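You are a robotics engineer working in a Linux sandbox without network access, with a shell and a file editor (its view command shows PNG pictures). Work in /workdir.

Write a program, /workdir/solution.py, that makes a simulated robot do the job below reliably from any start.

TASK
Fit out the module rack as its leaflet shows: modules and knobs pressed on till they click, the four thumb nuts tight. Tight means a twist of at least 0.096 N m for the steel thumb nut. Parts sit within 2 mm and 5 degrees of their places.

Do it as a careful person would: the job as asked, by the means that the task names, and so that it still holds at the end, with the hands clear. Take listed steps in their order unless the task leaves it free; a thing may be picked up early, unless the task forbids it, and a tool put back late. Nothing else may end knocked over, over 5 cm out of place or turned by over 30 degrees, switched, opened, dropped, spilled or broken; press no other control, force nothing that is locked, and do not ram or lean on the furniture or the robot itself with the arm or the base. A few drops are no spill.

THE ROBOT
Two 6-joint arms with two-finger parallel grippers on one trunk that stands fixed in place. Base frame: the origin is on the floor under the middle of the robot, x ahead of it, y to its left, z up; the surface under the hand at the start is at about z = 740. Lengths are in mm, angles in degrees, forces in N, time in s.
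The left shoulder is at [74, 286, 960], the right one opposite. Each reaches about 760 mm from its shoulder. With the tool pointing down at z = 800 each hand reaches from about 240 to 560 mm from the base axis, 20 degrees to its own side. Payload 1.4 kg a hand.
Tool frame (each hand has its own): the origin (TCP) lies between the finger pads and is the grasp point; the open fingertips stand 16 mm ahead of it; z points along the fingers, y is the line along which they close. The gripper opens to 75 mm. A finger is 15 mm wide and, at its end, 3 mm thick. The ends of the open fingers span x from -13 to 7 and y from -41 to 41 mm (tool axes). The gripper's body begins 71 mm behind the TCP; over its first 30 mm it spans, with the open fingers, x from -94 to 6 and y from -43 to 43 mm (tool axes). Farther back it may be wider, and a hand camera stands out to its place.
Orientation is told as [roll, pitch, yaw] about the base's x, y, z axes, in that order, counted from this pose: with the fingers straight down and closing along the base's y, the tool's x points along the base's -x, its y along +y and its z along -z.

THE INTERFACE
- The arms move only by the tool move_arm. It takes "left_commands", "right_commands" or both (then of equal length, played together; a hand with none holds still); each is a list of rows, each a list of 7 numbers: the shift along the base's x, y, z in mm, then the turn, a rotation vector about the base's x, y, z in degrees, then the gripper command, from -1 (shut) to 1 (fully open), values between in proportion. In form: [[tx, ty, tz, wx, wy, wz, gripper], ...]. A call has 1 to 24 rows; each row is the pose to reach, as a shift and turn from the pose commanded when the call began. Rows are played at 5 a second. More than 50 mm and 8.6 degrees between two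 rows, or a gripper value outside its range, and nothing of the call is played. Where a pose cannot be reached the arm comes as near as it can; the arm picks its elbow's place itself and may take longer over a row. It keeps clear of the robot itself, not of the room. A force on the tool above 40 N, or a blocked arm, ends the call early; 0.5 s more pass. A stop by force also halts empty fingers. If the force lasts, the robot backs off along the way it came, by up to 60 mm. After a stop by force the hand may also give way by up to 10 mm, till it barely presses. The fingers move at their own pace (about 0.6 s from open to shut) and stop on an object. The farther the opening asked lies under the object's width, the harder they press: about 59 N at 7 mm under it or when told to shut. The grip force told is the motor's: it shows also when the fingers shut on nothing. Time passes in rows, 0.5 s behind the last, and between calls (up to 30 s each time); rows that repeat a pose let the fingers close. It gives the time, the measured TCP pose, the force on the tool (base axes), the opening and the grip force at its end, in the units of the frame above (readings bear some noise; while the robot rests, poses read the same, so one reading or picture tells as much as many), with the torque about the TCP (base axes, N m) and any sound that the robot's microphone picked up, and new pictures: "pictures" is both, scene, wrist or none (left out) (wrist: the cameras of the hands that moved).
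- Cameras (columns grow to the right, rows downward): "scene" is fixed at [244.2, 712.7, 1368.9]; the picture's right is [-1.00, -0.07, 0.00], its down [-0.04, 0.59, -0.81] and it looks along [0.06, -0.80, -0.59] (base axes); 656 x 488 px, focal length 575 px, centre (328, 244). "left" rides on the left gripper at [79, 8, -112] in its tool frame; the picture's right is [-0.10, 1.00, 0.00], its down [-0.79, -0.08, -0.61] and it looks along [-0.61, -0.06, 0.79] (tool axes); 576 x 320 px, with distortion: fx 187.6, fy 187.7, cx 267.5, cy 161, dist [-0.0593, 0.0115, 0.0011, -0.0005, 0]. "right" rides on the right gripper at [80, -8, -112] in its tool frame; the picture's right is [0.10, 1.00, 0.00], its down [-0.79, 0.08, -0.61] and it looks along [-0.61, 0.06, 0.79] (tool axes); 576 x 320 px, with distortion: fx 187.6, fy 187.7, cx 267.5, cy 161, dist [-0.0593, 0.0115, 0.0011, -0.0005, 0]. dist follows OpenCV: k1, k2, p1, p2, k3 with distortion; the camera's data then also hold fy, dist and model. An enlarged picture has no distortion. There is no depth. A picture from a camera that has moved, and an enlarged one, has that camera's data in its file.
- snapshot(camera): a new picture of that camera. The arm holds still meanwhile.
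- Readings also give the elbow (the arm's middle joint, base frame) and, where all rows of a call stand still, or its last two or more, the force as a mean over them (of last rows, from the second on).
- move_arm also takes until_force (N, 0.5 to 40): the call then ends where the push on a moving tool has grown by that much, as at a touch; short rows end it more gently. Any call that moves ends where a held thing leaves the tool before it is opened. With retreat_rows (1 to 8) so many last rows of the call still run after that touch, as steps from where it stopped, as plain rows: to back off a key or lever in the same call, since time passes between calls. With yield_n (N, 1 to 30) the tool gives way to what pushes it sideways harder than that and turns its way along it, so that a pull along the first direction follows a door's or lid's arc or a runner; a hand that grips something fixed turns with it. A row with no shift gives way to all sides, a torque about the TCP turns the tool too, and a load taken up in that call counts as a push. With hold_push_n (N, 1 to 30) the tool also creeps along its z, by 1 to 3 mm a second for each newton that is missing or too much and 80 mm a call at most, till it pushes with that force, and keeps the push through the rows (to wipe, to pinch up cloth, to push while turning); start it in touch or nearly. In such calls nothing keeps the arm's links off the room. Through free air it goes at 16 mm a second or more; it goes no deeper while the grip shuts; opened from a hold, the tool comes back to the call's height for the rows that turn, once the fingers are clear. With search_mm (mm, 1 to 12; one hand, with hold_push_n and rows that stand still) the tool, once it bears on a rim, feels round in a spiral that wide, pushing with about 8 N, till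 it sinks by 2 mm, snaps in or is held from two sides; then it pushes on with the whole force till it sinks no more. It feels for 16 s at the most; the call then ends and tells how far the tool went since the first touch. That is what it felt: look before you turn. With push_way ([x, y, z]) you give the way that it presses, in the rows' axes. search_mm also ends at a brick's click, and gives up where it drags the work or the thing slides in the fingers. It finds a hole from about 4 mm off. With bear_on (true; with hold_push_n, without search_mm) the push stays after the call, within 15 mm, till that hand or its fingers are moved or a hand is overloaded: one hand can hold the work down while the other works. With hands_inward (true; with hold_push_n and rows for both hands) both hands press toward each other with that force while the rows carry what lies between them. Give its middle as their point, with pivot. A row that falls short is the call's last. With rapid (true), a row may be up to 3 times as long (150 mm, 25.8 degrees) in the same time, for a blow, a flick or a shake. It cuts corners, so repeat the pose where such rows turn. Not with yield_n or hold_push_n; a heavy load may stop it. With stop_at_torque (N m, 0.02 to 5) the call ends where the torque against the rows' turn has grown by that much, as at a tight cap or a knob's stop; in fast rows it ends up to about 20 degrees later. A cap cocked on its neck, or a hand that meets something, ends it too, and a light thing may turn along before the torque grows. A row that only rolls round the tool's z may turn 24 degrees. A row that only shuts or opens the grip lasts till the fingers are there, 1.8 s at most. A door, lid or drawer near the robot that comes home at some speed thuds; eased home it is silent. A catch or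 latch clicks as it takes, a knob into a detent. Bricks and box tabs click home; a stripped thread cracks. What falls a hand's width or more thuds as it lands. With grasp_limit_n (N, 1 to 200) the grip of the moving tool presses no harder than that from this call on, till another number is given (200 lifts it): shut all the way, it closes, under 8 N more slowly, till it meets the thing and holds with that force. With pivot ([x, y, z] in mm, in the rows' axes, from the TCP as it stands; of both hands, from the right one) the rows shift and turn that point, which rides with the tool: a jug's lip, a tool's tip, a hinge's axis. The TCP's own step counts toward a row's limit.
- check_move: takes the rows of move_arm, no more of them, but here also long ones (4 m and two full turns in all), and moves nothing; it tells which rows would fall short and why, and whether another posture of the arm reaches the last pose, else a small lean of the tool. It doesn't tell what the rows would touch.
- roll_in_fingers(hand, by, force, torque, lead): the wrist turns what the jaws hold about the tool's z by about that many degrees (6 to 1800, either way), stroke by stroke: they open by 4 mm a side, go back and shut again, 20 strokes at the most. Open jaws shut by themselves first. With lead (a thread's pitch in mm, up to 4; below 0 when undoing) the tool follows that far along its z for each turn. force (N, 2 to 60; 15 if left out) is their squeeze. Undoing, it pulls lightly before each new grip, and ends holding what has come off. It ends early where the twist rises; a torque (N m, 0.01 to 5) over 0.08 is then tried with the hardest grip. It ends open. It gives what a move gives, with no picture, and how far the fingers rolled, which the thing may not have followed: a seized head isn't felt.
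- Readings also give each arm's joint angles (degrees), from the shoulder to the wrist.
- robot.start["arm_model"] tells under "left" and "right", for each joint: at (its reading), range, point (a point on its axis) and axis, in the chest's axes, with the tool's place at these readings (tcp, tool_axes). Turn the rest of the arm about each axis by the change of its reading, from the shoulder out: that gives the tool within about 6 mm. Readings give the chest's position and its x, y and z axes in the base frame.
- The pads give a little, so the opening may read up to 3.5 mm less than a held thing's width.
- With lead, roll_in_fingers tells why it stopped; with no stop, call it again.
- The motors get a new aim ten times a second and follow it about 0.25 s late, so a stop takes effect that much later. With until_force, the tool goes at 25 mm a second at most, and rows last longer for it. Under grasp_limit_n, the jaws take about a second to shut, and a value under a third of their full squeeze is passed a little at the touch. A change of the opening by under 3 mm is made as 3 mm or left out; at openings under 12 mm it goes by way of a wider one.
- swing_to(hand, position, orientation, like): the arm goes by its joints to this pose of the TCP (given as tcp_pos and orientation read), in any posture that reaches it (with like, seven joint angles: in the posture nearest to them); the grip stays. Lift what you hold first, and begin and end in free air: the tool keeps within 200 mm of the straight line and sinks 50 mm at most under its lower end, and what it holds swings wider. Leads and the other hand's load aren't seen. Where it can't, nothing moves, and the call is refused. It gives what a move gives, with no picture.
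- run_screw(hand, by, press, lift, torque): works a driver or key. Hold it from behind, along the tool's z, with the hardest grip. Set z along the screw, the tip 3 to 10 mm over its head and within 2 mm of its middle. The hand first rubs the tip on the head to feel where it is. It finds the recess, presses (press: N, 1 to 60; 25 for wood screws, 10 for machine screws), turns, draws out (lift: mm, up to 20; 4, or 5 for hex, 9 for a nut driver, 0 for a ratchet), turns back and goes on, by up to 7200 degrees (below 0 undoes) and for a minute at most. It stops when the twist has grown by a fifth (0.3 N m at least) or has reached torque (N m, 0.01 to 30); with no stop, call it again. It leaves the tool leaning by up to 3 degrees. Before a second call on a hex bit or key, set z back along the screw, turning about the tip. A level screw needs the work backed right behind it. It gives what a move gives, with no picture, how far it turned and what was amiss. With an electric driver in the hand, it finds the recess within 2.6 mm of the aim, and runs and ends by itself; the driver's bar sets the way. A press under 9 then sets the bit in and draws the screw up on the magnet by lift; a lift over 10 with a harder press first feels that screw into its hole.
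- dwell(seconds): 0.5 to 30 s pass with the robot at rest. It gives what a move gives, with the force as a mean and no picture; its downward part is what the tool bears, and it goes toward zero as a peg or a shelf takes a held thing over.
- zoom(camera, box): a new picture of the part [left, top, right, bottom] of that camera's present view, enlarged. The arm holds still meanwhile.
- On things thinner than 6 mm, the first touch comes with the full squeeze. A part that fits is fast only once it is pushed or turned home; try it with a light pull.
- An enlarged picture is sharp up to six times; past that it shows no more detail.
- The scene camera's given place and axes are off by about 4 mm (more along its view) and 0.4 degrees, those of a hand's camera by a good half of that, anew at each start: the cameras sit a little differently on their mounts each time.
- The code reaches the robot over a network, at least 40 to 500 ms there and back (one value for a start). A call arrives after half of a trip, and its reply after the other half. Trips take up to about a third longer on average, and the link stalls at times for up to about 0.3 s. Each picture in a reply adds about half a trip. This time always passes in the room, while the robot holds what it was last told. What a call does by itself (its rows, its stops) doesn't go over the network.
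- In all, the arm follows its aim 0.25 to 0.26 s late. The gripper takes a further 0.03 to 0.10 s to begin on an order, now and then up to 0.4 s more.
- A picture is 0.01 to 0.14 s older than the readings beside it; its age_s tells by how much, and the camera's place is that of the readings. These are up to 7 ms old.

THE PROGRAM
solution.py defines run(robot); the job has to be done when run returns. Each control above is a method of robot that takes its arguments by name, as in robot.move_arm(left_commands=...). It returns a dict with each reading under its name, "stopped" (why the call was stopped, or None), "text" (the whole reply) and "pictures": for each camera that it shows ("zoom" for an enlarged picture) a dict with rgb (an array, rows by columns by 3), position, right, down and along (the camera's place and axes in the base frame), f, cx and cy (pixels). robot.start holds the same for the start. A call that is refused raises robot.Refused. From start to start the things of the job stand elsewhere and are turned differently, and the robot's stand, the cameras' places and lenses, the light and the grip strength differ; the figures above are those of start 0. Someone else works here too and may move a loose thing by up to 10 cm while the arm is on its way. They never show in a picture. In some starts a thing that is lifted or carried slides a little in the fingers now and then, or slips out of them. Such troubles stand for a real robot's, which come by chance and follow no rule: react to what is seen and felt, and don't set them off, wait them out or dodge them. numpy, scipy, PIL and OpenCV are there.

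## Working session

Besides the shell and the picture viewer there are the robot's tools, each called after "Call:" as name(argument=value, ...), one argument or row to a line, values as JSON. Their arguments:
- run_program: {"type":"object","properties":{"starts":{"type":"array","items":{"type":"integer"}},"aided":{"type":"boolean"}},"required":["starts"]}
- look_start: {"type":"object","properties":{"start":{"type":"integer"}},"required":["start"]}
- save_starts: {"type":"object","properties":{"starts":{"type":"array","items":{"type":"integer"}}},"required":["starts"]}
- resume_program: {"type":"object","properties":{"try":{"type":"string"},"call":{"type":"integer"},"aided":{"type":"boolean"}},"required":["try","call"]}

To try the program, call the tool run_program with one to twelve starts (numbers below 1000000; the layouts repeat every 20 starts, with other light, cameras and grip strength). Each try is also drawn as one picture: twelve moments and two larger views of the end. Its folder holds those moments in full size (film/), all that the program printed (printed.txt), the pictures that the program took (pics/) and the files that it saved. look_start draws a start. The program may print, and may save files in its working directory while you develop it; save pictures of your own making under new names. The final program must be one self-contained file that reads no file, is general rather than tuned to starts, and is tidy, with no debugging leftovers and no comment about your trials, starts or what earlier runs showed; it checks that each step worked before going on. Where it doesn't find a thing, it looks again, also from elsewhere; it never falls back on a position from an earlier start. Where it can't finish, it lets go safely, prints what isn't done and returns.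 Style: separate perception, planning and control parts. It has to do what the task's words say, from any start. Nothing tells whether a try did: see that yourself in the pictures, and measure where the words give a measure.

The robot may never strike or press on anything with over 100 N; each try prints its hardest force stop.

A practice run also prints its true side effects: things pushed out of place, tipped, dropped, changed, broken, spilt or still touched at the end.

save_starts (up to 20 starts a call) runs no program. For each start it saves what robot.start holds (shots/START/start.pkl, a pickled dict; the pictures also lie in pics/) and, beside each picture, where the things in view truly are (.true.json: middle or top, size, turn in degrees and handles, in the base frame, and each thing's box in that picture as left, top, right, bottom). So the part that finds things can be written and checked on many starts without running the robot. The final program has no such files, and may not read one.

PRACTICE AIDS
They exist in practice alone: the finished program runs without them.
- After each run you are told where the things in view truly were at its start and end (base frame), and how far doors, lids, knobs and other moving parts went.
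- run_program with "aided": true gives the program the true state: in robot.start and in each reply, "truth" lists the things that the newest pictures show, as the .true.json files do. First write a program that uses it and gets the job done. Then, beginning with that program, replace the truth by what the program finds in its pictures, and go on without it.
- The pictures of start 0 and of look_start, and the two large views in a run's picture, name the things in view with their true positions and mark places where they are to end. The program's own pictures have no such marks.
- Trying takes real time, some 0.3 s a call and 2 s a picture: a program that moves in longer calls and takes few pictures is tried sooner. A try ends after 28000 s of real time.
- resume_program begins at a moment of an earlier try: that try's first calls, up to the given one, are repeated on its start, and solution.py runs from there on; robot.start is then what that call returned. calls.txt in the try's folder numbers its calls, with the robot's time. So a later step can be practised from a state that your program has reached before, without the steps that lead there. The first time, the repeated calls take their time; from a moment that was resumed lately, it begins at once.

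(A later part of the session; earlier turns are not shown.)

```bash
cd /workdir && cat src/p2_view.py src/p3_world.py
```

```text
# ======================================================================================================
# Perception: pictures and edges
# ======================================================================================================

# Hue and its spread in degrees, and the least saturation, of the coloured materials in white light.
HUES = {"red": (1, 9, 0.40), "blue": (216, 20, 0.30), "yellow": (48, 6.5, 0.50), "green": (122, 24, 0.25),
        "brown": (16, 14, 0.20), "wood": (33, 8, 0.25)}
PIXEL_MIDDLE = 0.5


def material_odds(rgb):
    """How well each white-balanced colour suits each material, from 0 to 1; the materials are the last axis."""
    flat = np.ascontiguousarray(rgb, np.float32).reshape(1, -1, 3)
    hue, saturation, value = cv2.cvtColor(np.maximum(flat, 0), cv2.COLOR_RGB2HSV)[0].T
    chroma = saturation * value
    odds = np.ones((len(hue), len(MATERIALS)), np.float32)
    for name, (middle, spread, least) in HUES.items():
        off = (hue - middle + 180) % 360 - 180
        odds[:, MATERIAL[name]] = (np.exp(-0.5 * off ** 2 / (spread ** 2 + (120 / (chroma + 2)) ** 2))
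                                   * np.clip(0.5 + (chroma / (value + 6) - least) / 0.3, 0, 1))
    plain = np.clip(0.5 + (0.27 - chroma / (value + 20)) / 0.25, 0, 1)
    odds[:, MATERIAL["grey"]] = plain
    odds[:, MATERIAL["dark"]] = np.maximum(plain, np.clip(1.5 - value / 40, 0, 1)) * np.clip(2 - value / 90, 0.2, 1)
    return odds.reshape(rgb.shape[:-1] + (len(MATERIALS),))


def white_of(rgb):
    """The colour cast of a picture that shows much of the grey board: its commonest near-neutral colour."""
    colours = cv2.blur(np.asarray(rgb, np.float32), (5, 5))[::4, ::4].reshape(-1, 3)
    colours = colours[(colours.min(1) > 45) & (colours.max(1) < 235)]
    colours /= colours.mean(1, keepdims=True)
    white = np.array([1.04, 1.0, 0.96])
    for width in np.geomspace(0.07, 0.025, 12):
        weight = np.exp(-0.5 * ((colours - white) ** 2).sum(1) / width ** 2)
        white = (weight @ colours + white) / (weight.sum() + 1)
    return white


def camera_pose(data):
    U, _, V = np.linalg.svd(np.array([data["right"], data["down"], data["along"]], float).T)
    return pose(data["position"], U @ V)


def edge_contrast(step, brightness):
    contrast = step / (6 + 0.12 * brightness)
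    return contrast ** 2 / (1 + contrast ** 2)


class Picture:
    """A picture free of distortion and colour cast, and the pose T of its camera (x right, y down, z along)."""

    def __init__(self, data, white):
        self.f, self.centre = float(data["f"]), np.array([data["cx"], data["cy"]], float) - PIXEL_MIDDLE
        image = np.asarray(data["rgb"])
        if data.get("dist") is not None:
            K = np.array([[self.f, 0, self.centre[0]], [0, self.f, self.centre[1]], [0, 0, 1]])
            lens = K.copy()
            lens[1, 1] = data.get("fy", self.f)
            image = cv2.undistort(image, lens, np.asarray(data["dist"], float), None, K)
        self.image = (image / white).astype(np.float32)
        self.T = camera_pose(data)
        self.hand = None                # the gripper's shape and pose when the picture was taken

    @property
    def size(self):
        return np.array(self.image.shape[1::-1])

    @property
    def eye(self):
        return self.T[:3, 3]

    def around(self, point, radius, grain=0.0):
        """The part that shows a ball round a point, shrunk till a pixel spans grain mm; None if it is out of view."""
        pixel, depth = self.project(point)
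        if depth < 40:
            return None
        half = 12 + 1.3 * radius * self.f / depth
        low, high = np.maximum(pixel - half, 0).astype(int), np.minimum(pixel + half, self.size).astype(int)
        scale = min(1.0, depth / (self.f * grain + 1e-9))
        if (scale * (high - low)).min() < 14:
            return None
        part = copy.copy(self)
        part.image = cv2.resize(self.image[low[1]:high[1], low[0]:high[0]], None, fx=scale, fy=scale,
                                interpolation=cv2.INTER_AREA)
        part.f, part.centre = self.f * scale, (self.centre - low + PIXEL_MIDDLE) * scale - PIXEL_MIDDLE
        return part

    def project(self, points):
        """Pixels and depths of points."""
        local = (points - self.eye) @ self.T[:3, :3]
        return self.centre + self.f * local[..., :2] / np.maximum(local[..., 2:], 1e-3), local[..., 2]

    def rays(self, pixels):
        pixels = np.asarray(pixels, float)
        flat = (pixels - self.centre) / self.f
        return unit(np.concatenate([flat, np.ones(pixels.shape[:-1] + (1,))], -1) @ self.T[:3, :3].T)

    def on_level(self, pixels, z):
        rays = self.rays(pixels)
        return self.eye + rays * ((z - self.eye[2]) / np.minimum(rays[..., 2:], -1e-3))

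    def holds(self, pixels, margin=0.0):
        return ((pixels >= margin) & (pixels <= self.size - 1 - margin)).all(-1)

    def at(self, pixels, image=None):
        pixels = np.asarray(pixels, np.float32)
        return cv2.remap(self.image if image is None else image, pixels[..., 0], pixels[..., 1], cv2.INTER_LINEAR,
                         borderMode=cv2.BORDER_REPLICATE)


def cast(origin, rays, solids):
    """Traces unit rays through (shape, pose) pairs: distance, pair's number, solid's number and material."""
    distance = np.full(len(rays), np.inf)
    owner, part, material = np.full(len(rays), -1), np.full(len(rays), -1), np.zeros(len(rays), int)
    for k, (shape, T) in enumerate(solids):
        to_middle = carry(T, shape.middle) - origin
        gap = to_middle @ to_middle - shape.radius ** 2
        near = np.flatnonzero(rays @ to_middle > np.sqrt(gap)) if gap > 0 else np.arange(len(rays))
        if len(near):
            t, solid = shape.hits((origin - T[:3, 3]) @ T[:3, :3], rays[near] @ T[:3, :3])
            closer = t < distance[near]
            near, solid = near[closer], solid[closer]
            distance[near], owner[near], part[near], material[near] = t[closer], k, solid, shape.materials[solid]
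    return distance, owner, part, material


class Edges:
    """Points on those edges of some solids that a picture should show, and where it does show them."""

    CHOICES = 3

    def __init__(self, picture, solids, wanted, pitch=9.0):
        self.picture = picture
        eye, found = picture.eye, []
        for k in wanted:
            shape, T = solids[k]
            span = max(np.linalg.norm(carry(T, shape.middle) - eye), 0.8 * shape.radius)
            spacing = np.clip(pitch * span / picture.f, shape.radius / 40, shape.radius / 5)
            points, tangents, steps = shape.edge_points(carry(inverse(T), eye), spacing)
            found.append((carry(T, points), tangents @ T[:3, :3].T, points + steps, np.full(len(points), k)))
        points, tangents, local, owner = (np.concatenate(column) for column in zip(*found))
        pixels, depth = picture.project(points)
        along = picture.project(points + 0.1 * tangents)[0] - pixels
        keep = picture.holds(pixels, 6) & (depth > 30) & (np.linalg.norm(along, axis=1) * depth > 0.02 * picture.f)
        points, local, owner, pixels, along = points[keep], local[keep], owner[keep], pixels[keep], unit(along[keep])
        normal = np.c_[-along[:, 1], along[:, 0]]
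        probes = pixels + np.array([0, -2, 2, -5, 5])[:, None, None] * normal
        distance, hit, part, material = (a.reshape(5, -1) for a in
                                         cast(eye, picture.rays(probes.reshape(-1, 2)), solids))
        range_ = np.linalg.norm(points - eye, axis=1)
        shown = (distance[0] > range_ - 0.4) & ~((distance[3:] < range_ - 12) & (hit[3:] != owner)).any(0)
        outline = np.abs(np.minimum(distance[1], 5e3) - np.minimum(distance[2], 5e3)) > 4 + 12 * range_ / picture.f
        crease = (material[1] == material[2]) & ~outline & (hit[1] == hit[2])
        shown &= ~(crease & (part[1] != part[2]))
        self.local, self.owner, self.normal, self.range = local[shown], owner[shown], normal[shown], range_[shown]
        self.trust = np.where(material[1] == material[2], np.where(crease, 0.3, 0.6), 1.0)[shown]
        self.before, self.after = material[1][shown], material[2][shown]
        self.darker_first = 1.0 * (self.before == MATERIAL["dark"]) - (self.after == MATERIAL["dark"])
        self.pixels = picture.project(self.points([T for _, T in solids]))[0]
        self.offset = self.strength = np.zeros((len(self.pixels), self.CHOICES))

    def points(self, poses):
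        T = np.asarray(poses)[self.owner]
        return np.einsum("nij,nj->ni", T[:, :3, :3], self.local) + T[:, :3, 3]

    def search(self, reach):
        """Finds the best steps in colour along each normal, judged by the materials that belong on both sides."""
        if len(self.pixels) == 0:
            return self
        widest = int(np.ceil(np.max(reach)))
        across = np.arange(-widest - 4, widest + 5)
        line = self.pixels[:, None] + across[None, :, None] * self.normal[:, None]
        tangent = np.c_[self.normal[:, 1], -self.normal[:, 0]][:, None]
        profile = sum(self.picture.at(line + k * tangent) for k in (-1.5, -0.5, 0.5, 1.5)) / 4
        width, rows = profile.shape[1] - 6, np.arange(len(line))
        one, two, three = (profile[:, 3 + k:3 + k + width] - profile[:, 3 - k:3 - k + width] for k in (1, 2, 3))
        step = np.linalg.norm(0.55 * one + 0.35 * two + 0.1 * three, axis=2)
        near, far = (profile[:, :width] + profile[:, 1:width + 1]) / 2, (profile[:, 5:-1] + profile[:, 6:]) / 2
        suits = ((0.1 + 0.9 * material_odds(near)[rows, :, self.before])
                 * (0.1 + 0.9 * material_odds(far)[rows, :, self.after]))
        suits *= np.where((far - near).sum(2) * self.darker_first[:, None] < 0, 0.3, 1.0)
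        score = (suits * edge_contrast(step, (near + far).mean(2)))[:, 1:-1]
        left, middle, right = step[:, :-2], step[:, 1:-1], step[:, 2:]
        score *= ((middle > left) & (middle >= right) & self.picture.holds(line[:, 4:-4], 2)
                  & (np.abs(across[4:-4]) <= np.reshape(reach, (-1, 1))))
        exact = across[4:-4] + 0.5 * (left - right) / np.minimum(left - 2 * middle + right, -1e-6)
        best = np.argsort(-score, axis=1)[:, :self.CHOICES]
        self.strength = np.take_along_axis(score, best, 1)
        self.offset = np.where(self.strength > 0, np.take_along_axis(exact, best, 1), 0.0)
        return self

    def compare(self, poses, sigma):
        """For each point: its miss of its likeliest edge in pixels, the weight of that match, and the rate at
        which a twist of its solid moves it across the edge."""
        picture, points = self.picture, self.points(poses)
        pixels, depth = picture.project(points)
        slant = -((pixels - picture.centre) * self.normal).sum(1) / picture.f
        rate = (np.c_[self.normal, slant] * (picture.f / np.maximum(depth, 1))[:, None]) @ picture.T[:3, :3].T
        miss = self.offset - ((pixels - self.pixels) * self.normal).sum(1, keepdims=True)
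        odds = self.strength * np.exp(-0.5 * (miss / np.reshape(sigma, (-1, 1))) ** 2)
        total = odds.sum(1)
        arms = points - np.asarray(poses)[self.owner, :3, 3]
        return (odds * miss).sum(1) / (total + 1e-9), total / (total + 0.12), np.c_[rate, np.cross(arms, rate)]

    def noise(self):
        """The error of a point in pixels. Those of one solid err together, so many count for no more than a few."""
        counts = np.bincount(self.owner, self.trust)[self.owner]
        return np.hypot(0.35, 0.12 * self.picture.f / self.range) * np.sqrt((1 + counts / 25) / self.trust)


# ======================================================================================================
# Perception: where the hands and the things truly are
# ======================================================================================================

POOR_MATCH = 0.3        # with fewer of its edges found, a thing is not where it is thought to be


def spread(shift, turn, about=np.zeros(3)):
    """The covariance of a twist from deviations in mm and degrees, the turn being about a given point."""
    M = lever(-np.asarray(about, float))
    return M @ np.diag(np.r_[np.broadcast_to(shift, 3), np.broadcast_to(turn, 3) * DEG] ** 2) @ M.T


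def both_axes(R):
    return np.kron(np.eye(2), R)


class Thing:
    """A rigid thing. Its pose is kept relative to its parent: another thing, a hand's name, or None for the room."""

    def __init__(self, kind, colour, shape):
        self.kind, self.colour, self.shape = kind, colour, shape
        self.parent, self.local = None, None
        self.slot = None                # its place in the covariance
        self.sure = False               # whether it has been looked at closely where it lies
        self.fitted = False
        self.misses = []                # tool axes with which it could not be picked up

    @property
    def found(self):
        return self.local is not None

    @property
    def loose(self):
        return self.found and self.parent is None

    @property
    def round(self):
        return self.kind in RADIUS

    def __str__(self):
        noun = {"large": "large knob", "small": "small knob", "nut": "thumb nut"}.get(self.kind, self.kind)
        return f"{self.colour} {noun}" if self.colour else noun


class ArmErrors:
    """How a hand's true pose departs from what its motors read."""

    OFFSET, STAND, FLEX, PLAY, SLACK, MOUNT = (slice(k, k + 6) for k in range(0, 36, 6))
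    COUNT = 36
    PRIOR = np.r_[np.array([2, 1, 1, 3, 3, 3]) * DEG, 7, 7, 7, np.full(3, 1.5 * DEG),
                  np.array([0, 0.04, 0.06, 0.25, 0.4, 0]) * DEG, np.array([0.1, 0.05, 0.05, 0.1, 0.1, 0.1]) * DEG,
                  np.full(3, 0.6), np.full(3, 0.15 * DEG), np.full(3, 3.0), np.full(3, 0.25 * DEG)]
    STAND_CENTRE = np.array([400.0, 0.0, 850.0])
    MASSES = np.array([1.2, 1.0, 0.5, 0.4, 0.7])

    def __init__(self, hand):
        self.hand = hand
        self.values = np.zeros(self.COUNT)
        self.values[self.FLEX] = np.array([0, 0.05, 0.1, 0.55, 0.8, 0]) * DEG
        self.values[self.PLAY] = -np.array([0.18, 0.05, 0.05, 0.05, 0.05, 0.05]) * DEG

    def weight_torques(self, q):
        points, axes, T = joint_frames(self.hand, q)
        lumps = np.vstack([(points[1:4] + points[2:5]) / 2, points[4], carry(T, [-40, 0, -90])])
        torques = np.einsum("jlc,jc->jl", np.cross(lumps - points[:, None], -EZ), axes) * self.MASSES * 9.81e-3
        return np.triu(torques, -1).sum(1)

    def bend(self, q, sense):
        return self.values[self.OFFSET] + self.values[self.FLEX] * self.weight_torques(q) + self.values[self.PLAY] * sense

    def stand(self):
        return nudged(pose(self.STAND_CENTRE), self.values[self.STAND]) @ pose(-self.STAND_CENTRE)

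    def tool(self, q, sense):
        """The true pose of the tool when the motors read q and last turned in the given senses."""
        return nudged(self.stand() @ forward(self.hand, q + self.bend(q, sense)), self.values[self.SLACK])

    def rate(self, q, sense):
        """The twist of the tool for a change in each of the values."""
        J = both_axes(self.stand()[:3, :3]) @ jacobian(self.hand, q + self.bend(q, sense))
        return np.hstack([J, lever(self.tool(q, sense)[:3, 3] - self.STAND_CENTRE), J * self.weight_torques(q),
                          J * sense, np.eye(6), np.zeros((6, 6))])

    def rough_joints(self, T):
        """The readings at which the tool has these true poses, to within a degree; for stacks of poses."""
        return joints_for(self.hand, inverse(self.stand()) @ T) - self.values[self.OFFSET]

    def joints(self, T, sense=0.0):
        """The readings at which the tool has this true pose; NaN out of reach."""
        true = joints_for(self.hand, inverse(self.stand()) @ nudged(T, -self.values[self.SLACK]))
        return true - self.bend(true - self.values[self.OFFSET], sense)


class World:
    """One Kalman filter over the errors of both arms and the poses of all things, fed by edges in pictures."""

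    def __init__(self, mounts):
        self.mounts = mounts
        self.errors = {hand: ArmErrors(hand) for hand in HANDS}
        self.arm_slot = {hand: slice(k * ArmErrors.COUNT, (k + 1) * ArmErrors.COUNT) for k, hand in enumerate(HANDS)}
        self.joints, self.sense = {}, {hand: np.zeros(6) for hand in HANDS}
        self.rack, self.board = Thing("rack", None, rack_shape()), Thing("board", None, board_shape())
        self.modules = {colour: Thing("module", colour, module_shape(colour)) for colour in COLOURS}
        self.knobs = [Thing(size, colour, knob_shape(size, colour)) for size in SHAFT_X for colour in COLOURS]
        self.nuts = [Thing("nut", None, nut_shape()) for _ in COLOURS]
        self.parts = [*self.modules.values(), *self.nuts, *self.knobs]
        self.things = [self.rack, self.board, *self.parts]
        for k, thing in enumerate(self.things):
            thing.slot = slice(2 * ArmErrors.COUNT + 6 * k, 2 * ArmErrors.COUNT + 6 * k + 6)
        self.P = np.diag(np.r_[ArmErrors.PRIOR, ArmErrors.PRIOR, np.zeros(6 * len(self.things))] ** 2)

    def pose(self, item):
        """The true pose of a thing or of a hand's tool."""
        if item is None:
            return np.eye(4)
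        if item in HANDS:
            return self.errors[item].tool(self.joints[item], self.sense[item])
        return self.pose(item.parent) @ item.local

    def middle(self, thing):
        return carry(self.pose(thing), thing.shape.middle)

    def held(self, hand):
        return next((thing for thing in self.parts if thing.parent == hand), None)

    def camera(self, hand):
        return self.pose(hand) @ self.mount(hand)

    def mount(self, hand):
        return nudged(self.mounts[hand], self.errors[hand].values[ArmErrors.MOUNT])

    def solids(self, but=()):
        return [(thing.shape, self.pose(thing)) for thing in self.things if thing.found and thing not in but]

    def rate(self, item):
        """The twist of a thing or a tool, in the room's axes, for a change in each of the filter's values."""
        rate = np.zeros((6, len(self.P)))
        if item in HANDS:
            rate[:, self.arm_slot[item]] = self.errors[item].rate(self.joints[item], self.sense[item])
        elif item is not None:
            R = self.pose(item.parent)[:3, :3]
            rate = lever(R @ item.local[:3, 3]) @ self.rate(item.parent)
            rate[:, item.slot] = both_axes(R)
        return rate

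    def relative_rate(self, thing, base):
        return self.rate(thing) - lever((self.pose(thing) - self.pose(base))[:3, 3]) @ self.rate(base)

    def camera_rate(self, hand):
        R = self.pose(hand)[:3, :3]
        rate = lever(R @ self.mount(hand)[:3, 3]) @ self.rate(hand)
        rate[:, self.arm_slot[hand]][:, ArmErrors.MOUNT] = both_axes(R)
        return rate

    def put(self, thing, local, covariance, parent=None):
        """Starts the estimate of a thing afresh."""
        thing.parent, thing.local = parent, local
        self.P[thing.slot, :] = self.P[:, thing.slot] = 0
        self.P[thing.slot, thing.slot] = covariance

    def hand_over(self, thing, parent):
        """Keeps a thing's pose relative to another parent from now on."""
        T, base = self.pose(thing), self.pose(parent)
        change = np.eye(len(self.P))
        change[thing.slot] = both_axes(base[:3, :3].T) @ self.relative_rate(thing, parent)
        self.P = change @ self.P @ change.T
        thing.parent, thing.local = parent, inverse(base) @ T

    def forget(self, thing):
        self.put(thing, None, 0.0)
        thing.sure = thing.fitted = False

    def loosen(self, thing, shift, turn):
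        """Allows for a move of a thing, of so many mm and degrees along and about the room's axes."""
        T, axes = self.pose(thing), both_axes(self.pose(thing.parent)[:3, :3])
        self.P[thing.slot, thing.slot] += axes.T @ spread(shift, turn, T[:3, :3] @ thing.shape.middle) @ axes

    def felt(self, thing, base, gap):
        """Takes in that a thing touched another when it was thought to be gap above it."""
        row = self.relative_rate(thing, base)[2]
        gain = self.P @ row / (row @ self.P @ row + 0.35 ** 2)
        self.apply(-gain * gap)
        self.P -= np.outer(gain, row @ self.P)

    def anchor(self, thing):
        """Takes a thing's pose as exact, so that the frame of all estimates stops drifting."""
        shared = self.P[:, thing.slot]
        self.P = self.P - shared @ np.linalg.solve(shared[thing.slot], shared.T)

    def floor(self, point):
        """The height of the board or the table under a point."""
        over = np.abs(carry(inverse(self.pose(self.board)), point)[..., :2]) < BOARD_HALF
        return np.where(over.all(-1), BOARD_Z, TABLE_Z)

    def arm_moved(self, hand, q):
        """Notes a new reading. What the error model misses at one posture is forgotten on the way to the next."""
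        step = q - self.joints.get(hand, q)
        self.joints[hand] = q
        play = np.maximum(-self.errors[hand].values[ArmErrors.PLAY], 0.05 * DEG)
        self.sense[hand] = np.clip(self.sense[hand] + step / play, -1, 1)
        kept = np.exp(-np.linalg.norm(step) / (40 * DEG))
        rows = np.arange(len(self.P))[self.arm_slot[hand]][ArmErrors.SLACK]
        self.errors[hand].values[ArmErrors.SLACK] *= kept
        self.P[rows, :] *= kept
        self.P[:, rows] *= kept
        self.P[rows, rows] += (1 - kept ** 2) * ArmErrors.PRIOR[ArmErrors.SLACK] ** 2

    def apply(self, step):
        for hand in HANDS:
            self.errors[hand].values = self.errors[hand].values + step[self.arm_slot[hand]]
        for thing in self.things:
            if thing.found:
                thing.local = nudged(thing.local, step[thing.slot])

    def state(self):
        return [errors.values for errors in self.errors.values()], [thing.local for thing in self.things]

    def restore(self, state):
        for errors, values in zip(self.errors.values(), state[0]):
            errors.values = values
        for thing, local in zip(self.things, state[1]):
            thing.local = local

    def seen_at(self, hand, thing, seen, covariance):
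        """Takes in that a thing was seen at this pose in the axes of a hand's camera."""
        total = np.zeros(len(self.P))
        for _ in range(4):
            T, camera = self.pose(thing), self.camera(hand)
            G = self.rate(thing) - lever(T[:3, 3] - camera[:3, 3]) @ self.camera_rate(hand)
            gain = self.P @ G.T @ np.linalg.inv(G @ self.P @ G.T + covariance)
            step = gain @ (twist_to(T, camera @ seen) + G @ total) - total
            self.apply(step)
            total += step
        self.P -= gain @ G @ self.P

    def observe(self, picture, hand, opening):
        """Refines all estimates by a picture of a hand's camera. Returns how well each thing in view matched."""
        things, before = [thing for thing in self.things if thing.found], self.state()
        gripper = hand_shape(opening)
        P, scores = self.fit_edges(picture, hand, gripper, things, things)
        sound = [thing for thing in things if scores.get(thing, 1) > POOR_MATCH]
        if len(sound) < len(things):
            self.restore(before)
            P = self.fit_edges(picture, hand, gripper, things, sound)[0]
        self.P = (P + P.T) / 2
        picture.T, picture.hand = self.camera(hand), (gripper, self.pose(hand))
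        return scores

    def fit_edges(self, picture, hand, gripper, things, trusted):
        items, shapes = things + [hand], [thing.shape for thing in things] + [gripper]
        wanted = [k for k, item in enumerate(items) if item in trusted or item == hand]
        total, identity = np.zeros(len(self.P)), np.eye(len(self.P))

        def poses():
            picture.T = self.camera(hand)
            return [self.pose(item) for item in items]

        for first in (True, False):
            now, camera_rate = poses(), self.camera_rate(hand)
            edges = Edges(picture, list(zip(shapes, now)), wanted)
            G = np.array([self.rate(item) - lever(T[:3, 3] - picture.eye) @ camera_rate for item, T in zip(items, now)])
            for k in np.flatnonzero([shape.radius < 30 for shape in shapes]):
                ray = unit(now[k][:3, 3] - picture.eye)         # the size of a small thing tells too little of its range
                G[k, :3] -= np.outer(ray, ray @ G[k, :3])
            rows = np.einsum("ni,nij->nj", edges.compare(now, 1.0)[2], G[edges.owner])
            doubt = np.sqrt(np.maximum(((rows @ self.P) * rows).sum(1), 0))
            reach = np.clip(3 * doubt + 3, 3, 16 if first else 4)
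            edges.search(reach)
            noise = edges.noise()
            for share in np.linspace(1, 0, 7 if first else 3):
                sigma = 0.9 * (reach / 2) ** share
                miss, weight, _ = edges.compare(poses(), sigma)
                weight = weight / (noise * sigma / 0.9) ** 2
                gain = np.linalg.solve(identity + self.P @ (rows.T @ (rows * weight[:, None])), identity)
                step = gain @ (self.P @ (rows.T @ (weight * miss)) - total)
                self.apply(step)
                total += step
        weight = edges.compare(poses(), 1.0)[1]
        matched, due = (np.bincount(edges.owner, w, len(items)) for w in (weight * edges.trust, edges.trust))
        return gain @ self.P, {thing: matched[k] / due[k] for k, thing in enumerate(things) if due[k] >= 8}
```

```bash
cd /workdir && cat src/p4_find.py src/p5_terrain.py
```

```text
# ======================================================================================================
# Perception: finding and recognising things
# ======================================================================================================

class Cues:
    """Maps of how well each pixel of a picture suits an edge in each of eight directions, and each material."""

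    def __init__(self, picture):
        self.picture, image = picture, picture.image
        gx, gy = (cv2.Sobel(image, cv2.CV_32F, *order, scale=0.25) for order in ((1, 0), (0, 1)))
        xx, xy, yy = (gx * gx).sum(2), (gx * gy).sum(2), (gy * gy).sum(2)
        steps = np.sqrt(np.abs(np.dstack([c * c * xx + 2 * c * s * xy + s * s * yy for c, s in
                                          ((np.cos(a), np.sin(a)) for a in np.arange(8) * np.pi / 8)])))
        along = (steps / (steps.max(2, keepdims=True) + 1e-6)) ** 4
        self.edge = cv2.GaussianBlur(along * edge_contrast(steps, image.mean(2, keepdims=True)), (0, 0), 0.7)
        self.odds = 0.1 + 0.9 * material_odds(image)

    def votes(self, shape, T, others, shifts):
        """The support for a shape at each of some shifts from a pose, and the most that it could have."""
        picture = self.picture
        edges = Edges(picture, [(shape, T), picture.hand, *others], [0], pitch=4)
        pixels = picture.project(edges.points([T]) + shifts[:, None])[0]
        heading = np.round(np.arctan2(edges.normal[:, 1], edges.normal[:, 0]) * 8 / np.pi).astype(int) % 8
        support = picture.holds(pixels) * edges.trust
        for side, cue, channel in ((0, self.edge, heading), (-2, self.odds, edges.before), (2, self.odds, edges.after)):
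            spot = np.clip(np.round(pixels + side * edges.normal).astype(int), 0, picture.size - 1)
            support = support * cue[spot[..., 1], spot[..., 0], channel]
        return support.sum(1), edges.trust.sum()


def level_shifts(span, step):
    steps = np.arange(-np.ceil(span / step), np.ceil(span / step) + 1) * step
    return np.array([(x, y, 0.0) for x in steps for y in steps])


def best_guesses(shape, poses, others, pictures, span, count):
    """Slides a shape from each of some poses over the level; returns the poses that the pictures support best."""
    grain = np.clip(shape.radius / 18, 0.9, 4.5)
    middles = np.array([carry(T, shape.middle) for T in poses])
    extent = np.linalg.norm(middles - middles.mean(0), axis=1).max() + shape.radius + 1.4 * span
    parts = [picture.around(middles.mean(0), extent, grain) for picture in pictures]
    cues, shifts, guesses = [Cues(part) for part in parts if part], level_shifts(span, 1.3 * grain), []
    for T in poses if cues else []:
        support, due = (sum(column) for column in zip(*(cue.votes(shape, T, others, shifts) for cue in cues)))
        guesses.append((support.max() / (due + 15), shifted(T, shifts[support.argmax()])))
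    return [T for _, T in sorted(guesses, key=lambda guess: -guess[0])[:count]]


class Fit:
    """A shape's pose, refined from a guess by its edges in some pictures, and how well these match."""

    CAMERA_SLOP = 0.8       # how far the pictures may disagree about a place

    def __init__(self, shape, guess, prior, others, pictures):
        self.shape, self.T = shape, guess
        stiffness = np.eye(6 + 3 * len(pictures)) / self.CAMERA_SLOP ** 2
        stiffness[:6, :6] = np.linalg.inv(prior)
        offsets, slop = np.zeros((len(pictures), 3)), np.clip(shape.radius / 7, 2.5, 10)
        for reach_mm in (slop, slop / 2.5):
            middle, views = carry(self.T, shape.middle), []
            for k, picture in enumerate(pictures):
                part = picture.around(middle, shape.radius + reach_mm, max(0.25, reach_mm / 8))
                if part:
                    reach = max(3, reach_mm * part.f / np.linalg.norm(middle - part.eye))
                    edges = Edges(part, [(shape, shifted(self.T, offsets[k])), part.hand, *others], [0], pitch=6)
                    views += [(k, edges.search(reach), reach, edges.noise())] if len(edges.pixels) else []
            for share in np.linspace(1, 0, 5):
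                H, pull = stiffness, stiffness @ np.r_[twist_to(self.T, guess), -offsets.ravel()]
                for k, edges, reach, noise in views:
                    sigma = 0.9 * (reach / 2) ** share
                    miss, weight, rate = edges.compare([shifted(self.T, offsets[k])], sigma)
                    weight = weight / (noise * sigma / 0.9) ** 2
                    rate = np.hstack([rate, np.kron(np.arange(len(pictures)) == k, rate[:, :3])])
                    H, pull = H + rate.T @ (rate * weight[:, None]), pull + rate.T @ (weight * miss)
                step = np.linalg.solve(H, pull)
                self.T, offsets = nudged(self.T, step[:6]), offsets + step[6:].reshape(-1, 3)
        self.covariance = np.linalg.inv(H)[:6, :6]
        matched = sum(edges.compare([shifted(self.T, offsets[k])], 0.9)[1] @ edges.trust for k, edges, _, _ in views)
        self.score = matched / (8 + sum(edges.trust.sum() for _, edges, _, _ in views))


def find_rack(world, picture):
    """The best fit of the rack in a picture whose camera may be several degrees off."""
    shape = world.rack.shape
    poses = [pose((x, y, BOARD_Z), rots(2, yaw * DEG)) for x in range(360, 700, 90) for y in range(-225, 230, 90)
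             for yaw in range(-18, 19, 6)]
    guesses = best_guesses(shape, poses, [], [picture], 45, 6)
    return max((Fit(shape, T, spread(20, 5), [], [picture]) for T in guesses), key=lambda fit: fit.score, default=None)


def find_held(world, thing, picture):
    """The best fit of a thing that may have slid down or swung between the fingers."""
    tool, T, others = world.pose(thing.parent), world.pose(thing), world.solids([thing])
    pads = carry(tool, GRIP_POINT)
    poses = [pose(pads - slide * EZ, rot(swing * DEG * tool[:3, 1])) @ shifted(T, -pads)
             for slide in (0, 2, 4, 6, 9, 12) for swing in (0, -5, 5, -12, 12, -22, 22)]
    fits = [Fit(thing.shape, guess, spread((1, 1, 2), 2, guess[:3, :3] @ thing.shape.middle), others, [picture])
            for guess in best_guesses(thing.shape, poses, others, [picture], 1, 6)]
    return max(fits, key=lambda fit: fit.score - 0.2 * np.linalg.norm(twist_to(T, fit.T)[3:]), default=None)


LYING_MODULE = 88 * DEG
SEARCH_AREA = np.array([[-262.0, -365.0], [160.0, 385.0]])        # where parts can lie, in the rack's frame


def resting(shape, R, middle, floor):
    """The pose of a shape that is turned by R and rests on a level, with its middle over a point."""
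    return pose((*(middle - R @ shape.middle)[:2], floor - (shape.skin @ R[2]).min()), R)


def likely_poses(world, thing, place):
    """The poses in which a thing may rest at a place, by kind of rest, each kind with its spread."""
    floors = np.unique(world.floor(place + level_shifts(12, 12)))

    def poses(turns, yaws):
        return [resting(thing.shape, rots(2, yaw) @ R, place, floor) for floor in levels for R in turns
                for yaw in np.linspace(0, 2 * np.pi, yaws, endpoint=False)]

    if thing.kind == "module":
        levels = [BOARD_Z]
        return [(poses([np.eye(3)], 36), spread((8, 8, 0.3), (0.3, 0.3, 8))),
                (poses(rots(0, [LYING_MODULE, -LYING_MODULE]), 36), spread((8, 8, 1.5), (2, 2, 8), 30 * EZ))]
    levels, flat = floors, spread((3, 3, 0.3), (0.5, 0.5, 15))
    kinds = [(poses([np.eye(3)], 1), flat), (poses([rots(0, np.pi)], 1), flat), (poses([rots(0, np.pi / 2)], 16), flat)]
    if len(floors) > 1:
        levels = [TABLE_Z]
        kinds.append((poses(rots(0, np.array([35, 145]) * DEG), 4), spread((3, 3, 1.5), 8)))
    return kinds


def best_views(pictures, place, others, count):
    """The pictures that show a place best, from directions as different as there are."""
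    rated = []
    for picture in pictures:
        pixel, depth = picture.project(place)
        ray = place - picture.eye
        hidden = cast(picture.eye, unit(ray + level_shifts(5, 5)), [picture.hand, *others])[0] < np.linalg.norm(ray) - 25
        if depth > 0 and picture.holds(pixel, 10) and hidden.mean() < 0.5:
            rated.append([min(picture.f / depth, 2.5) * (1 - hidden.mean()), picture, ray])
    chosen = []
    while rated and len(chosen) < count:
        _, picture, ray = rated.pop(int(np.argmax([entry[0] for entry in rated])))
        chosen.append(picture)
        for entry in rated:
            entry[0] *= min(1.0, 0.4 + angle_between(ray, entry[2]))
    return chosen


def same_rest(thing, A, B):
    """Whether two poses of a thing are about the same; a round thing may be spun about its axis."""
    turn = np.linalg.norm(twist_to(A, B)[3:]) if thing.kind == "module" else angle_between(A[:3, 2], B[:3, 2])
    return turn < 25 * DEG and np.linalg.norm(carry(A, thing.shape.middle) - carry(B, thing.shape.middle)) < 12


class Verdict:
    """Which of some things lies at a place, and how: the best fit, and its lead over any other answer."""

    def __init__(self, world, things, place, pictures, span):
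        others, fits = world.solids(but=things), []
        self.views = best_views(pictures, place, others, 3)
        for thing in things if self.views else []:
            for poses, prior in likely_poses(world, thing, place):
                guesses = best_guesses(thing.shape, poses, others, self.views, span, min(4, len(poses)))
                fits += [(Fit(thing.shape, T, prior, others, self.views), thing) for T in guesses]
        fits.sort(key=lambda entry: -entry[0].score)
        self.score = self.lead = 0.0
        if fits:
            self.fit, self.thing = fits[0]
            rivals = [fit.score for fit, thing in fits if thing is not self.thing or not same_rest(thing, fit.T, self.fit.T)]
            self.score = self.fit.score
            self.lead = self.score - max(rivals, default=0.0)


def unexplained(world, picture):
    """For each pixel: the point that it shows a little over the floor, and whether no known thing is in the way."""
    step = 3
    pixels = np.stack(np.meshgrid(*(np.arange(1, n + 2, step) for n in picture.size)), -1)
    solids = [(world.board.shape, world.pose(world.board)), picture.hand, (STAND, np.eye(4)), *world.solids([world.board])]
    _, owner, _, material = cast(picture.eye, picture.rays(pixels.reshape(-1, 2)), solids)
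    taken = ((owner > 0) | ((owner == 0) & (material == MATERIAL["any"]))).reshape(pixels.shape[:2]).astype(np.uint8)
    taken = cv2.dilate(np.kron(taken, np.ones((step, step), np.uint8)), np.ones((5, 5), np.uint8))
    width, height = picture.size
    points = picture.on_level(np.stack(np.meshgrid(np.arange(width), np.arange(height)), -1), BOARD_Z + 5)
    in_rack = carry(inverse(world.pose(world.rack)), points)[..., :2]
    return points, (taken[:height, :width] == 0) & ((in_rack > SEARCH_AREA[0]) & (in_rack < SEARCH_AREA[1])).all(-1)


def pixel_areas(points):
    return np.linalg.norm(np.cross(np.gradient(points, axis=0), np.gradient(points, axis=1)), axis=2)


def module_spots(world, picture, colour):
    """The middles of large patches of a colour, each with its area."""
    points, free = unexplained(world, picture)
    patch = free & (material_odds(cv2.blur(picture.image, (3, 3)))[..., MATERIAL[colour]] > 0.6)
    count, labels = cv2.connectedComponents(patch.astype(np.uint8))
    areas = np.bincount(labels.ravel(), pixel_areas(points).ravel(), count)
    return [(areas[k], picture.on_level(np.argwhere(labels == k).mean(0)[::-1], BOARD_Z + 30))
            for k in range(1, count) if areas[k] > 1500]


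def small_spots(world, picture):
    """Small patches that stand out from the floor round them: strength, place, and the colours that they have."""
    points, free = unexplained(world, picture)
    if not free.any():
        return []
    areas = pixel_areas(points)
    grain = np.sqrt(np.median(areas[free]))
    image = cv2.GaussianBlur(picture.image, (0, 0), 0.8)
    floor = cv2.medianBlur(np.clip(image, 0, 255).astype(np.uint8), 2 * int(np.clip(22 / grain, 8, 45)) + 1)
    odd = np.minimum(np.abs(np.log((image + 10) / (floor + 10.0))).max(2), 0.5) * free
    odd = cv2.GaussianBlur(odd.astype(np.float32), (0, 0), 4.5 / grain)
    peaks = (odd >= cv2.dilate(odd, np.ones((2 * int(9 / grain) + 1,) * 2, np.uint8))) & (odd > 0.09) & free
    odds, spots = material_odds(image), []
    for row, column in np.argwhere(peaks):
        near = free & (np.abs(points - points[row, column]).max(2) < 14)
        colours = [colour for colour in COLOURS if areas[near] @ (odds[near, MATERIAL[colour]] > 0.55) > 35]
        floor_z = world.floor(points[row, column])
        spots.append((odd[row, column], picture.on_level([column, row], floor_z + 7), colours))
    return spots


# ======================================================================================================
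# Planning: free room, ways and viewpoints
# ======================================================================================================

STAND_FRONT, STAND_TOP = 166.0, 858.0


def stand_shape():
    """The robot's platform and the feet of its arms, in the base frame."""
    shape = Shape().box((0, STAND_FRONT), (-436, 436), (TABLE_Z, STAND_TOP), "dark")
    for hand in HANDS:
        shape.cylinder(*arm_base(hand)[:2], 62, (TABLE_Z, 1020), "dark")
    return shape.done()


def bench_shape():
    """Room left to the other things on the bench, in the rack's frame: leaflets, shirts, walls and boxes."""
    shape = Shape().block((150, 450, -700, 300, -10), (310, 450, -700, 300, 270), "any")
    shape.box((-240, 160), (-700, -355), (-10, 45), "any")
    shape.box((-600, 450), (-850, -650), (-10, 900), "any").box((350, 600), (-700, 800), (-10, 900), "any")
    return shape.box((-240, 450), (355, 700), (-10, 90), "any").done(200)


STAND, BENCH = stand_shape(), bench_shape()
FINGER_POINTS = np.vstack([finger_blocks(Shape(), 0, [1], slice(3, 6)).done().surface(4.0),
                           finger_blocks(Shape(), 0, [1], slice(0, 4)).done().surface(7.0)])
BODY_POINTS = np.vstack([Shape().box((-98, 10), (-47, 47), (-95, -67), "dark").done().surface(12.0),
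                         Shape().cylinder(-44, 0, 34, (-200, -100), "dark").done().surface(25.0),
                         Shape().box((-10, 70), (-10, 14), (-130, -112), "dark").done().surface(12.0)])
CAMERA_POINTS = Shape().box((-14, 14), (-14, 14), (-25, 3), "dark").done().surface(9.0)


def hand_points(mount, opening):
    """Points on the outside of a hand, in its tool frame; the body and the camera are given some reserve."""
    finger = FINGER_POINTS + opening / 2 * EY
    return np.vstack([finger, finger * [1, -1, 1], BODY_POINTS, carry(mount, CAMERA_POINTS)])


class Terrain:
    """A map of heights. What lies above it can be reached from straight overhead."""

    CELL, CORNER, CELLS = 2.0, np.array([0.0, -700.0]), np.array([500, 700])
    MARGINS = (1.0, 2.5, 4.5, 7.0, 10.0)

    def __init__(self, solids):
        self.height = np.full(self.CELLS, TABLE_Z, np.float32)
        for shape, T in solids:
            outline = carry(T, shape.skin)
            low, high = self.cells(outline.min(0) - self.CELL), self.cells(outline.max(0) + self.CELL)
            i, j = np.mgrid[low[0]:high[0] + 1, low[1]:high[1] + 1].reshape(2, -1)
            sky = carry(T, shape.middle) + 1e6 * EZ
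            rays = unit(np.c_[self.CORNER + (np.c_[i, j] + 0.5) * self.CELL, np.full(len(i), BOARD_Z)] - sky)
            top = sky[2] + rays[:, 2] * shape.hits(carry(inverse(T), sky), rays @ T[:3, :3])[0]
            self.height[i, j] = np.maximum(self.height[i, j], top)
        self.grown = []
        for margin in self.MARGINS:
            offsets = np.arange(-5, 6) * self.CELL
            disc = np.hypot(offsets, offsets[:, None]) <= margin + self.CELL / 2
            self.grown.append(cv2.dilate(self.height, disc.astype(np.uint8)))

    def cells(self, points):
        index = np.clip(((points[..., :2] - self.CORNER) / self.CELL).astype(int), 0, self.CELLS - 1)
        return index[..., 0], index[..., 1]

    def at(self, points):
        return self.height[self.cells(points)]

    def room(self, poses, points):
        """For each pose of a body given by points: the widest margin that it keeps sideways, 0 if it collides."""
        room = np.zeros(len(poses))
        for first in range(0, len(poses), 400):
            placed = carry_all(poses[first:first + 400], points)
            (i, j), z = self.cells(placed), placed[..., 2]
            free = np.arange(len(placed))
            for margin, grown in zip(self.MARGINS, self.grown):
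                free = free[(grown[i[free], j[free]] < z[free]).all(1)]
                room[first + free] = margin
        return room

    def lift_needed(self, poses, points):
        """How far each pose lies too low for travel, which passes over any loose thing, known or not."""
        placed = carry_all(poses, points)
        return (np.maximum(self.grown[-1][self.cells(placed)], BOARD_Z + 70) + 15 - placed[..., 2]).max(1)

    def in_sight(self, eyes, targets):
        """Which targets are seen from which eyes."""
        rays = eyes[:, None] - targets
        rays /= np.maximum(rays[..., 2:], 1.0)
        clear = np.ones(rays.shape[:2], bool)
        for rise in (14, 24, 36, 48, 58, 68, 110):
            points = targets + rise * rays
            clear &= self.at(points) < points[..., 2]
        return clear


def terrain_of(world, but=(), extra=()):
    held = [thing for thing in world.things if thing.parent in HANDS]
    solids = [(STAND, np.eye(4)), *world.solids([*but, *held]), *extra]
    return Terrain(solids + ([(BENCH, world.pose(world.rack))] if world.rack.found else []))


HIGH_POSTURE = np.array([0, 0, 76]) * DEG
PARKED = np.array([20, -25, 15, 84, 0, 0]) * DEG


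def joint_steps(hand, waypoints, pace=1.0):
    """Cuts a way through joint space into steps that each fit in one row."""
    path = []
    for a, b in zip(waypoints, waypoints[1:]):
        twists = np.array([jacobian(hand, a + share * (b - a)) @ (b - a) for share in (0, 0.5, 1)])
        count = max(np.linalg.norm(twists[:, :3], axis=1).max() / 32,
                    np.linalg.norm(twists[:, 3:], axis=1).max() / (6 * DEG))
        path += list(np.linspace(a, b, int(np.ceil(count / pace)) + 1)[1:])
    return path


def plan_way(errors, terrain, start, goal, points):
    """Readings that lead from start to goal, raising the hand on the way as far as it has to."""
    ways = []
    for share in (0, 0.15, 0.3, 0.5, 0.75, 1):
        a, b = start.copy(), goal.copy()
        for q in (a, b):
            q[1:4] += share * (HIGH_POSTURE - q[1:4])
        path = joint_steps(errors.hand, [start, a, b, goal])
        knots = np.array([start, *path])
        samples = np.vstack([knots, (knots[1:] + knots[:-1]) / 2])
        tools = np.array([errors.tool(q, 0.0) for q in samples])
        low, ends = terrain.lift_needed(tools, points), [0, len(path)]
        away = np.linalg.norm(tools[:, None, :2, 3] - tools[ends, :2, 3], axis=2)
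        ways.append((np.maximum(low - np.maximum(low[ends] + 2 - 0.4 * away, 0).max(1), 0).sum(), path))
        if ways[-1][0] == 0:
            break
    return min(ways, key=lambda way: way[0])[1]


LOOKING_WIDTH = 24.0                                           # the opening at which the fingers hide least
SURVEY_WINDOW = np.array([[-0.74, -0.84], [0.74, -0.03]])      # what a survey picture covers, in tangents of angles
CLOSE_WINDOW = np.array([[-0.9, -0.7], [0.9, -0.15]])          # where a thing may lie for a close look


class Viewpoints:
    """A random choice of poses that a hand can take, with its camera in a box."""

    def __init__(self, world, terrain, hand, low, high, count, rng):
        eyes, mount = rng.uniform(low, high, (count, 3)), world.mount(hand)
        heading = np.arctan2(*(eyes - arm_base(hand))[:, 1::-1].T)
        axes = tool_axes(heading + rng.uniform(-105, 105, count) * DEG, rng.uniform(-35, 35, count) * DEG)
        poses = poses_of(eyes - axes @ mount[:3, 3], axes)
        poses = poses[joint_room(world.errors[hand].rough_joints(poses)) > 3 * DEG]
        self.poses = poses[terrain.lift_needed(poses, hand_points(mount, 40)[::3]) < 0]
        self.hand, self.terrain, self.cameras = hand, terrain, self.poses @ mount
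        self.eyes = self.cameras[:, :3, 3]

    def worth(self, targets, window):
        """How well each pose shows each target, from 0 to 1: near, steep and unhidden is best."""
        local = (targets - self.eyes[:, None]) @ self.cameras[:, :3, :3]
        flat = local[..., :2] / np.maximum(local[..., 2:], 1.0)
        inside = ((flat > window[0]) & (flat < window[1])).all(-1)
        range_ = np.linalg.norm(local, axis=-1)
        steep = np.clip((self.eyes[:, None, 2] - targets[:, 2]) / range_ / 0.6, 0, 1) ** 2
        return inside * self.terrain.in_sight(self.eyes, targets) * steep / (1 + (range_ / 330) ** 4)
```

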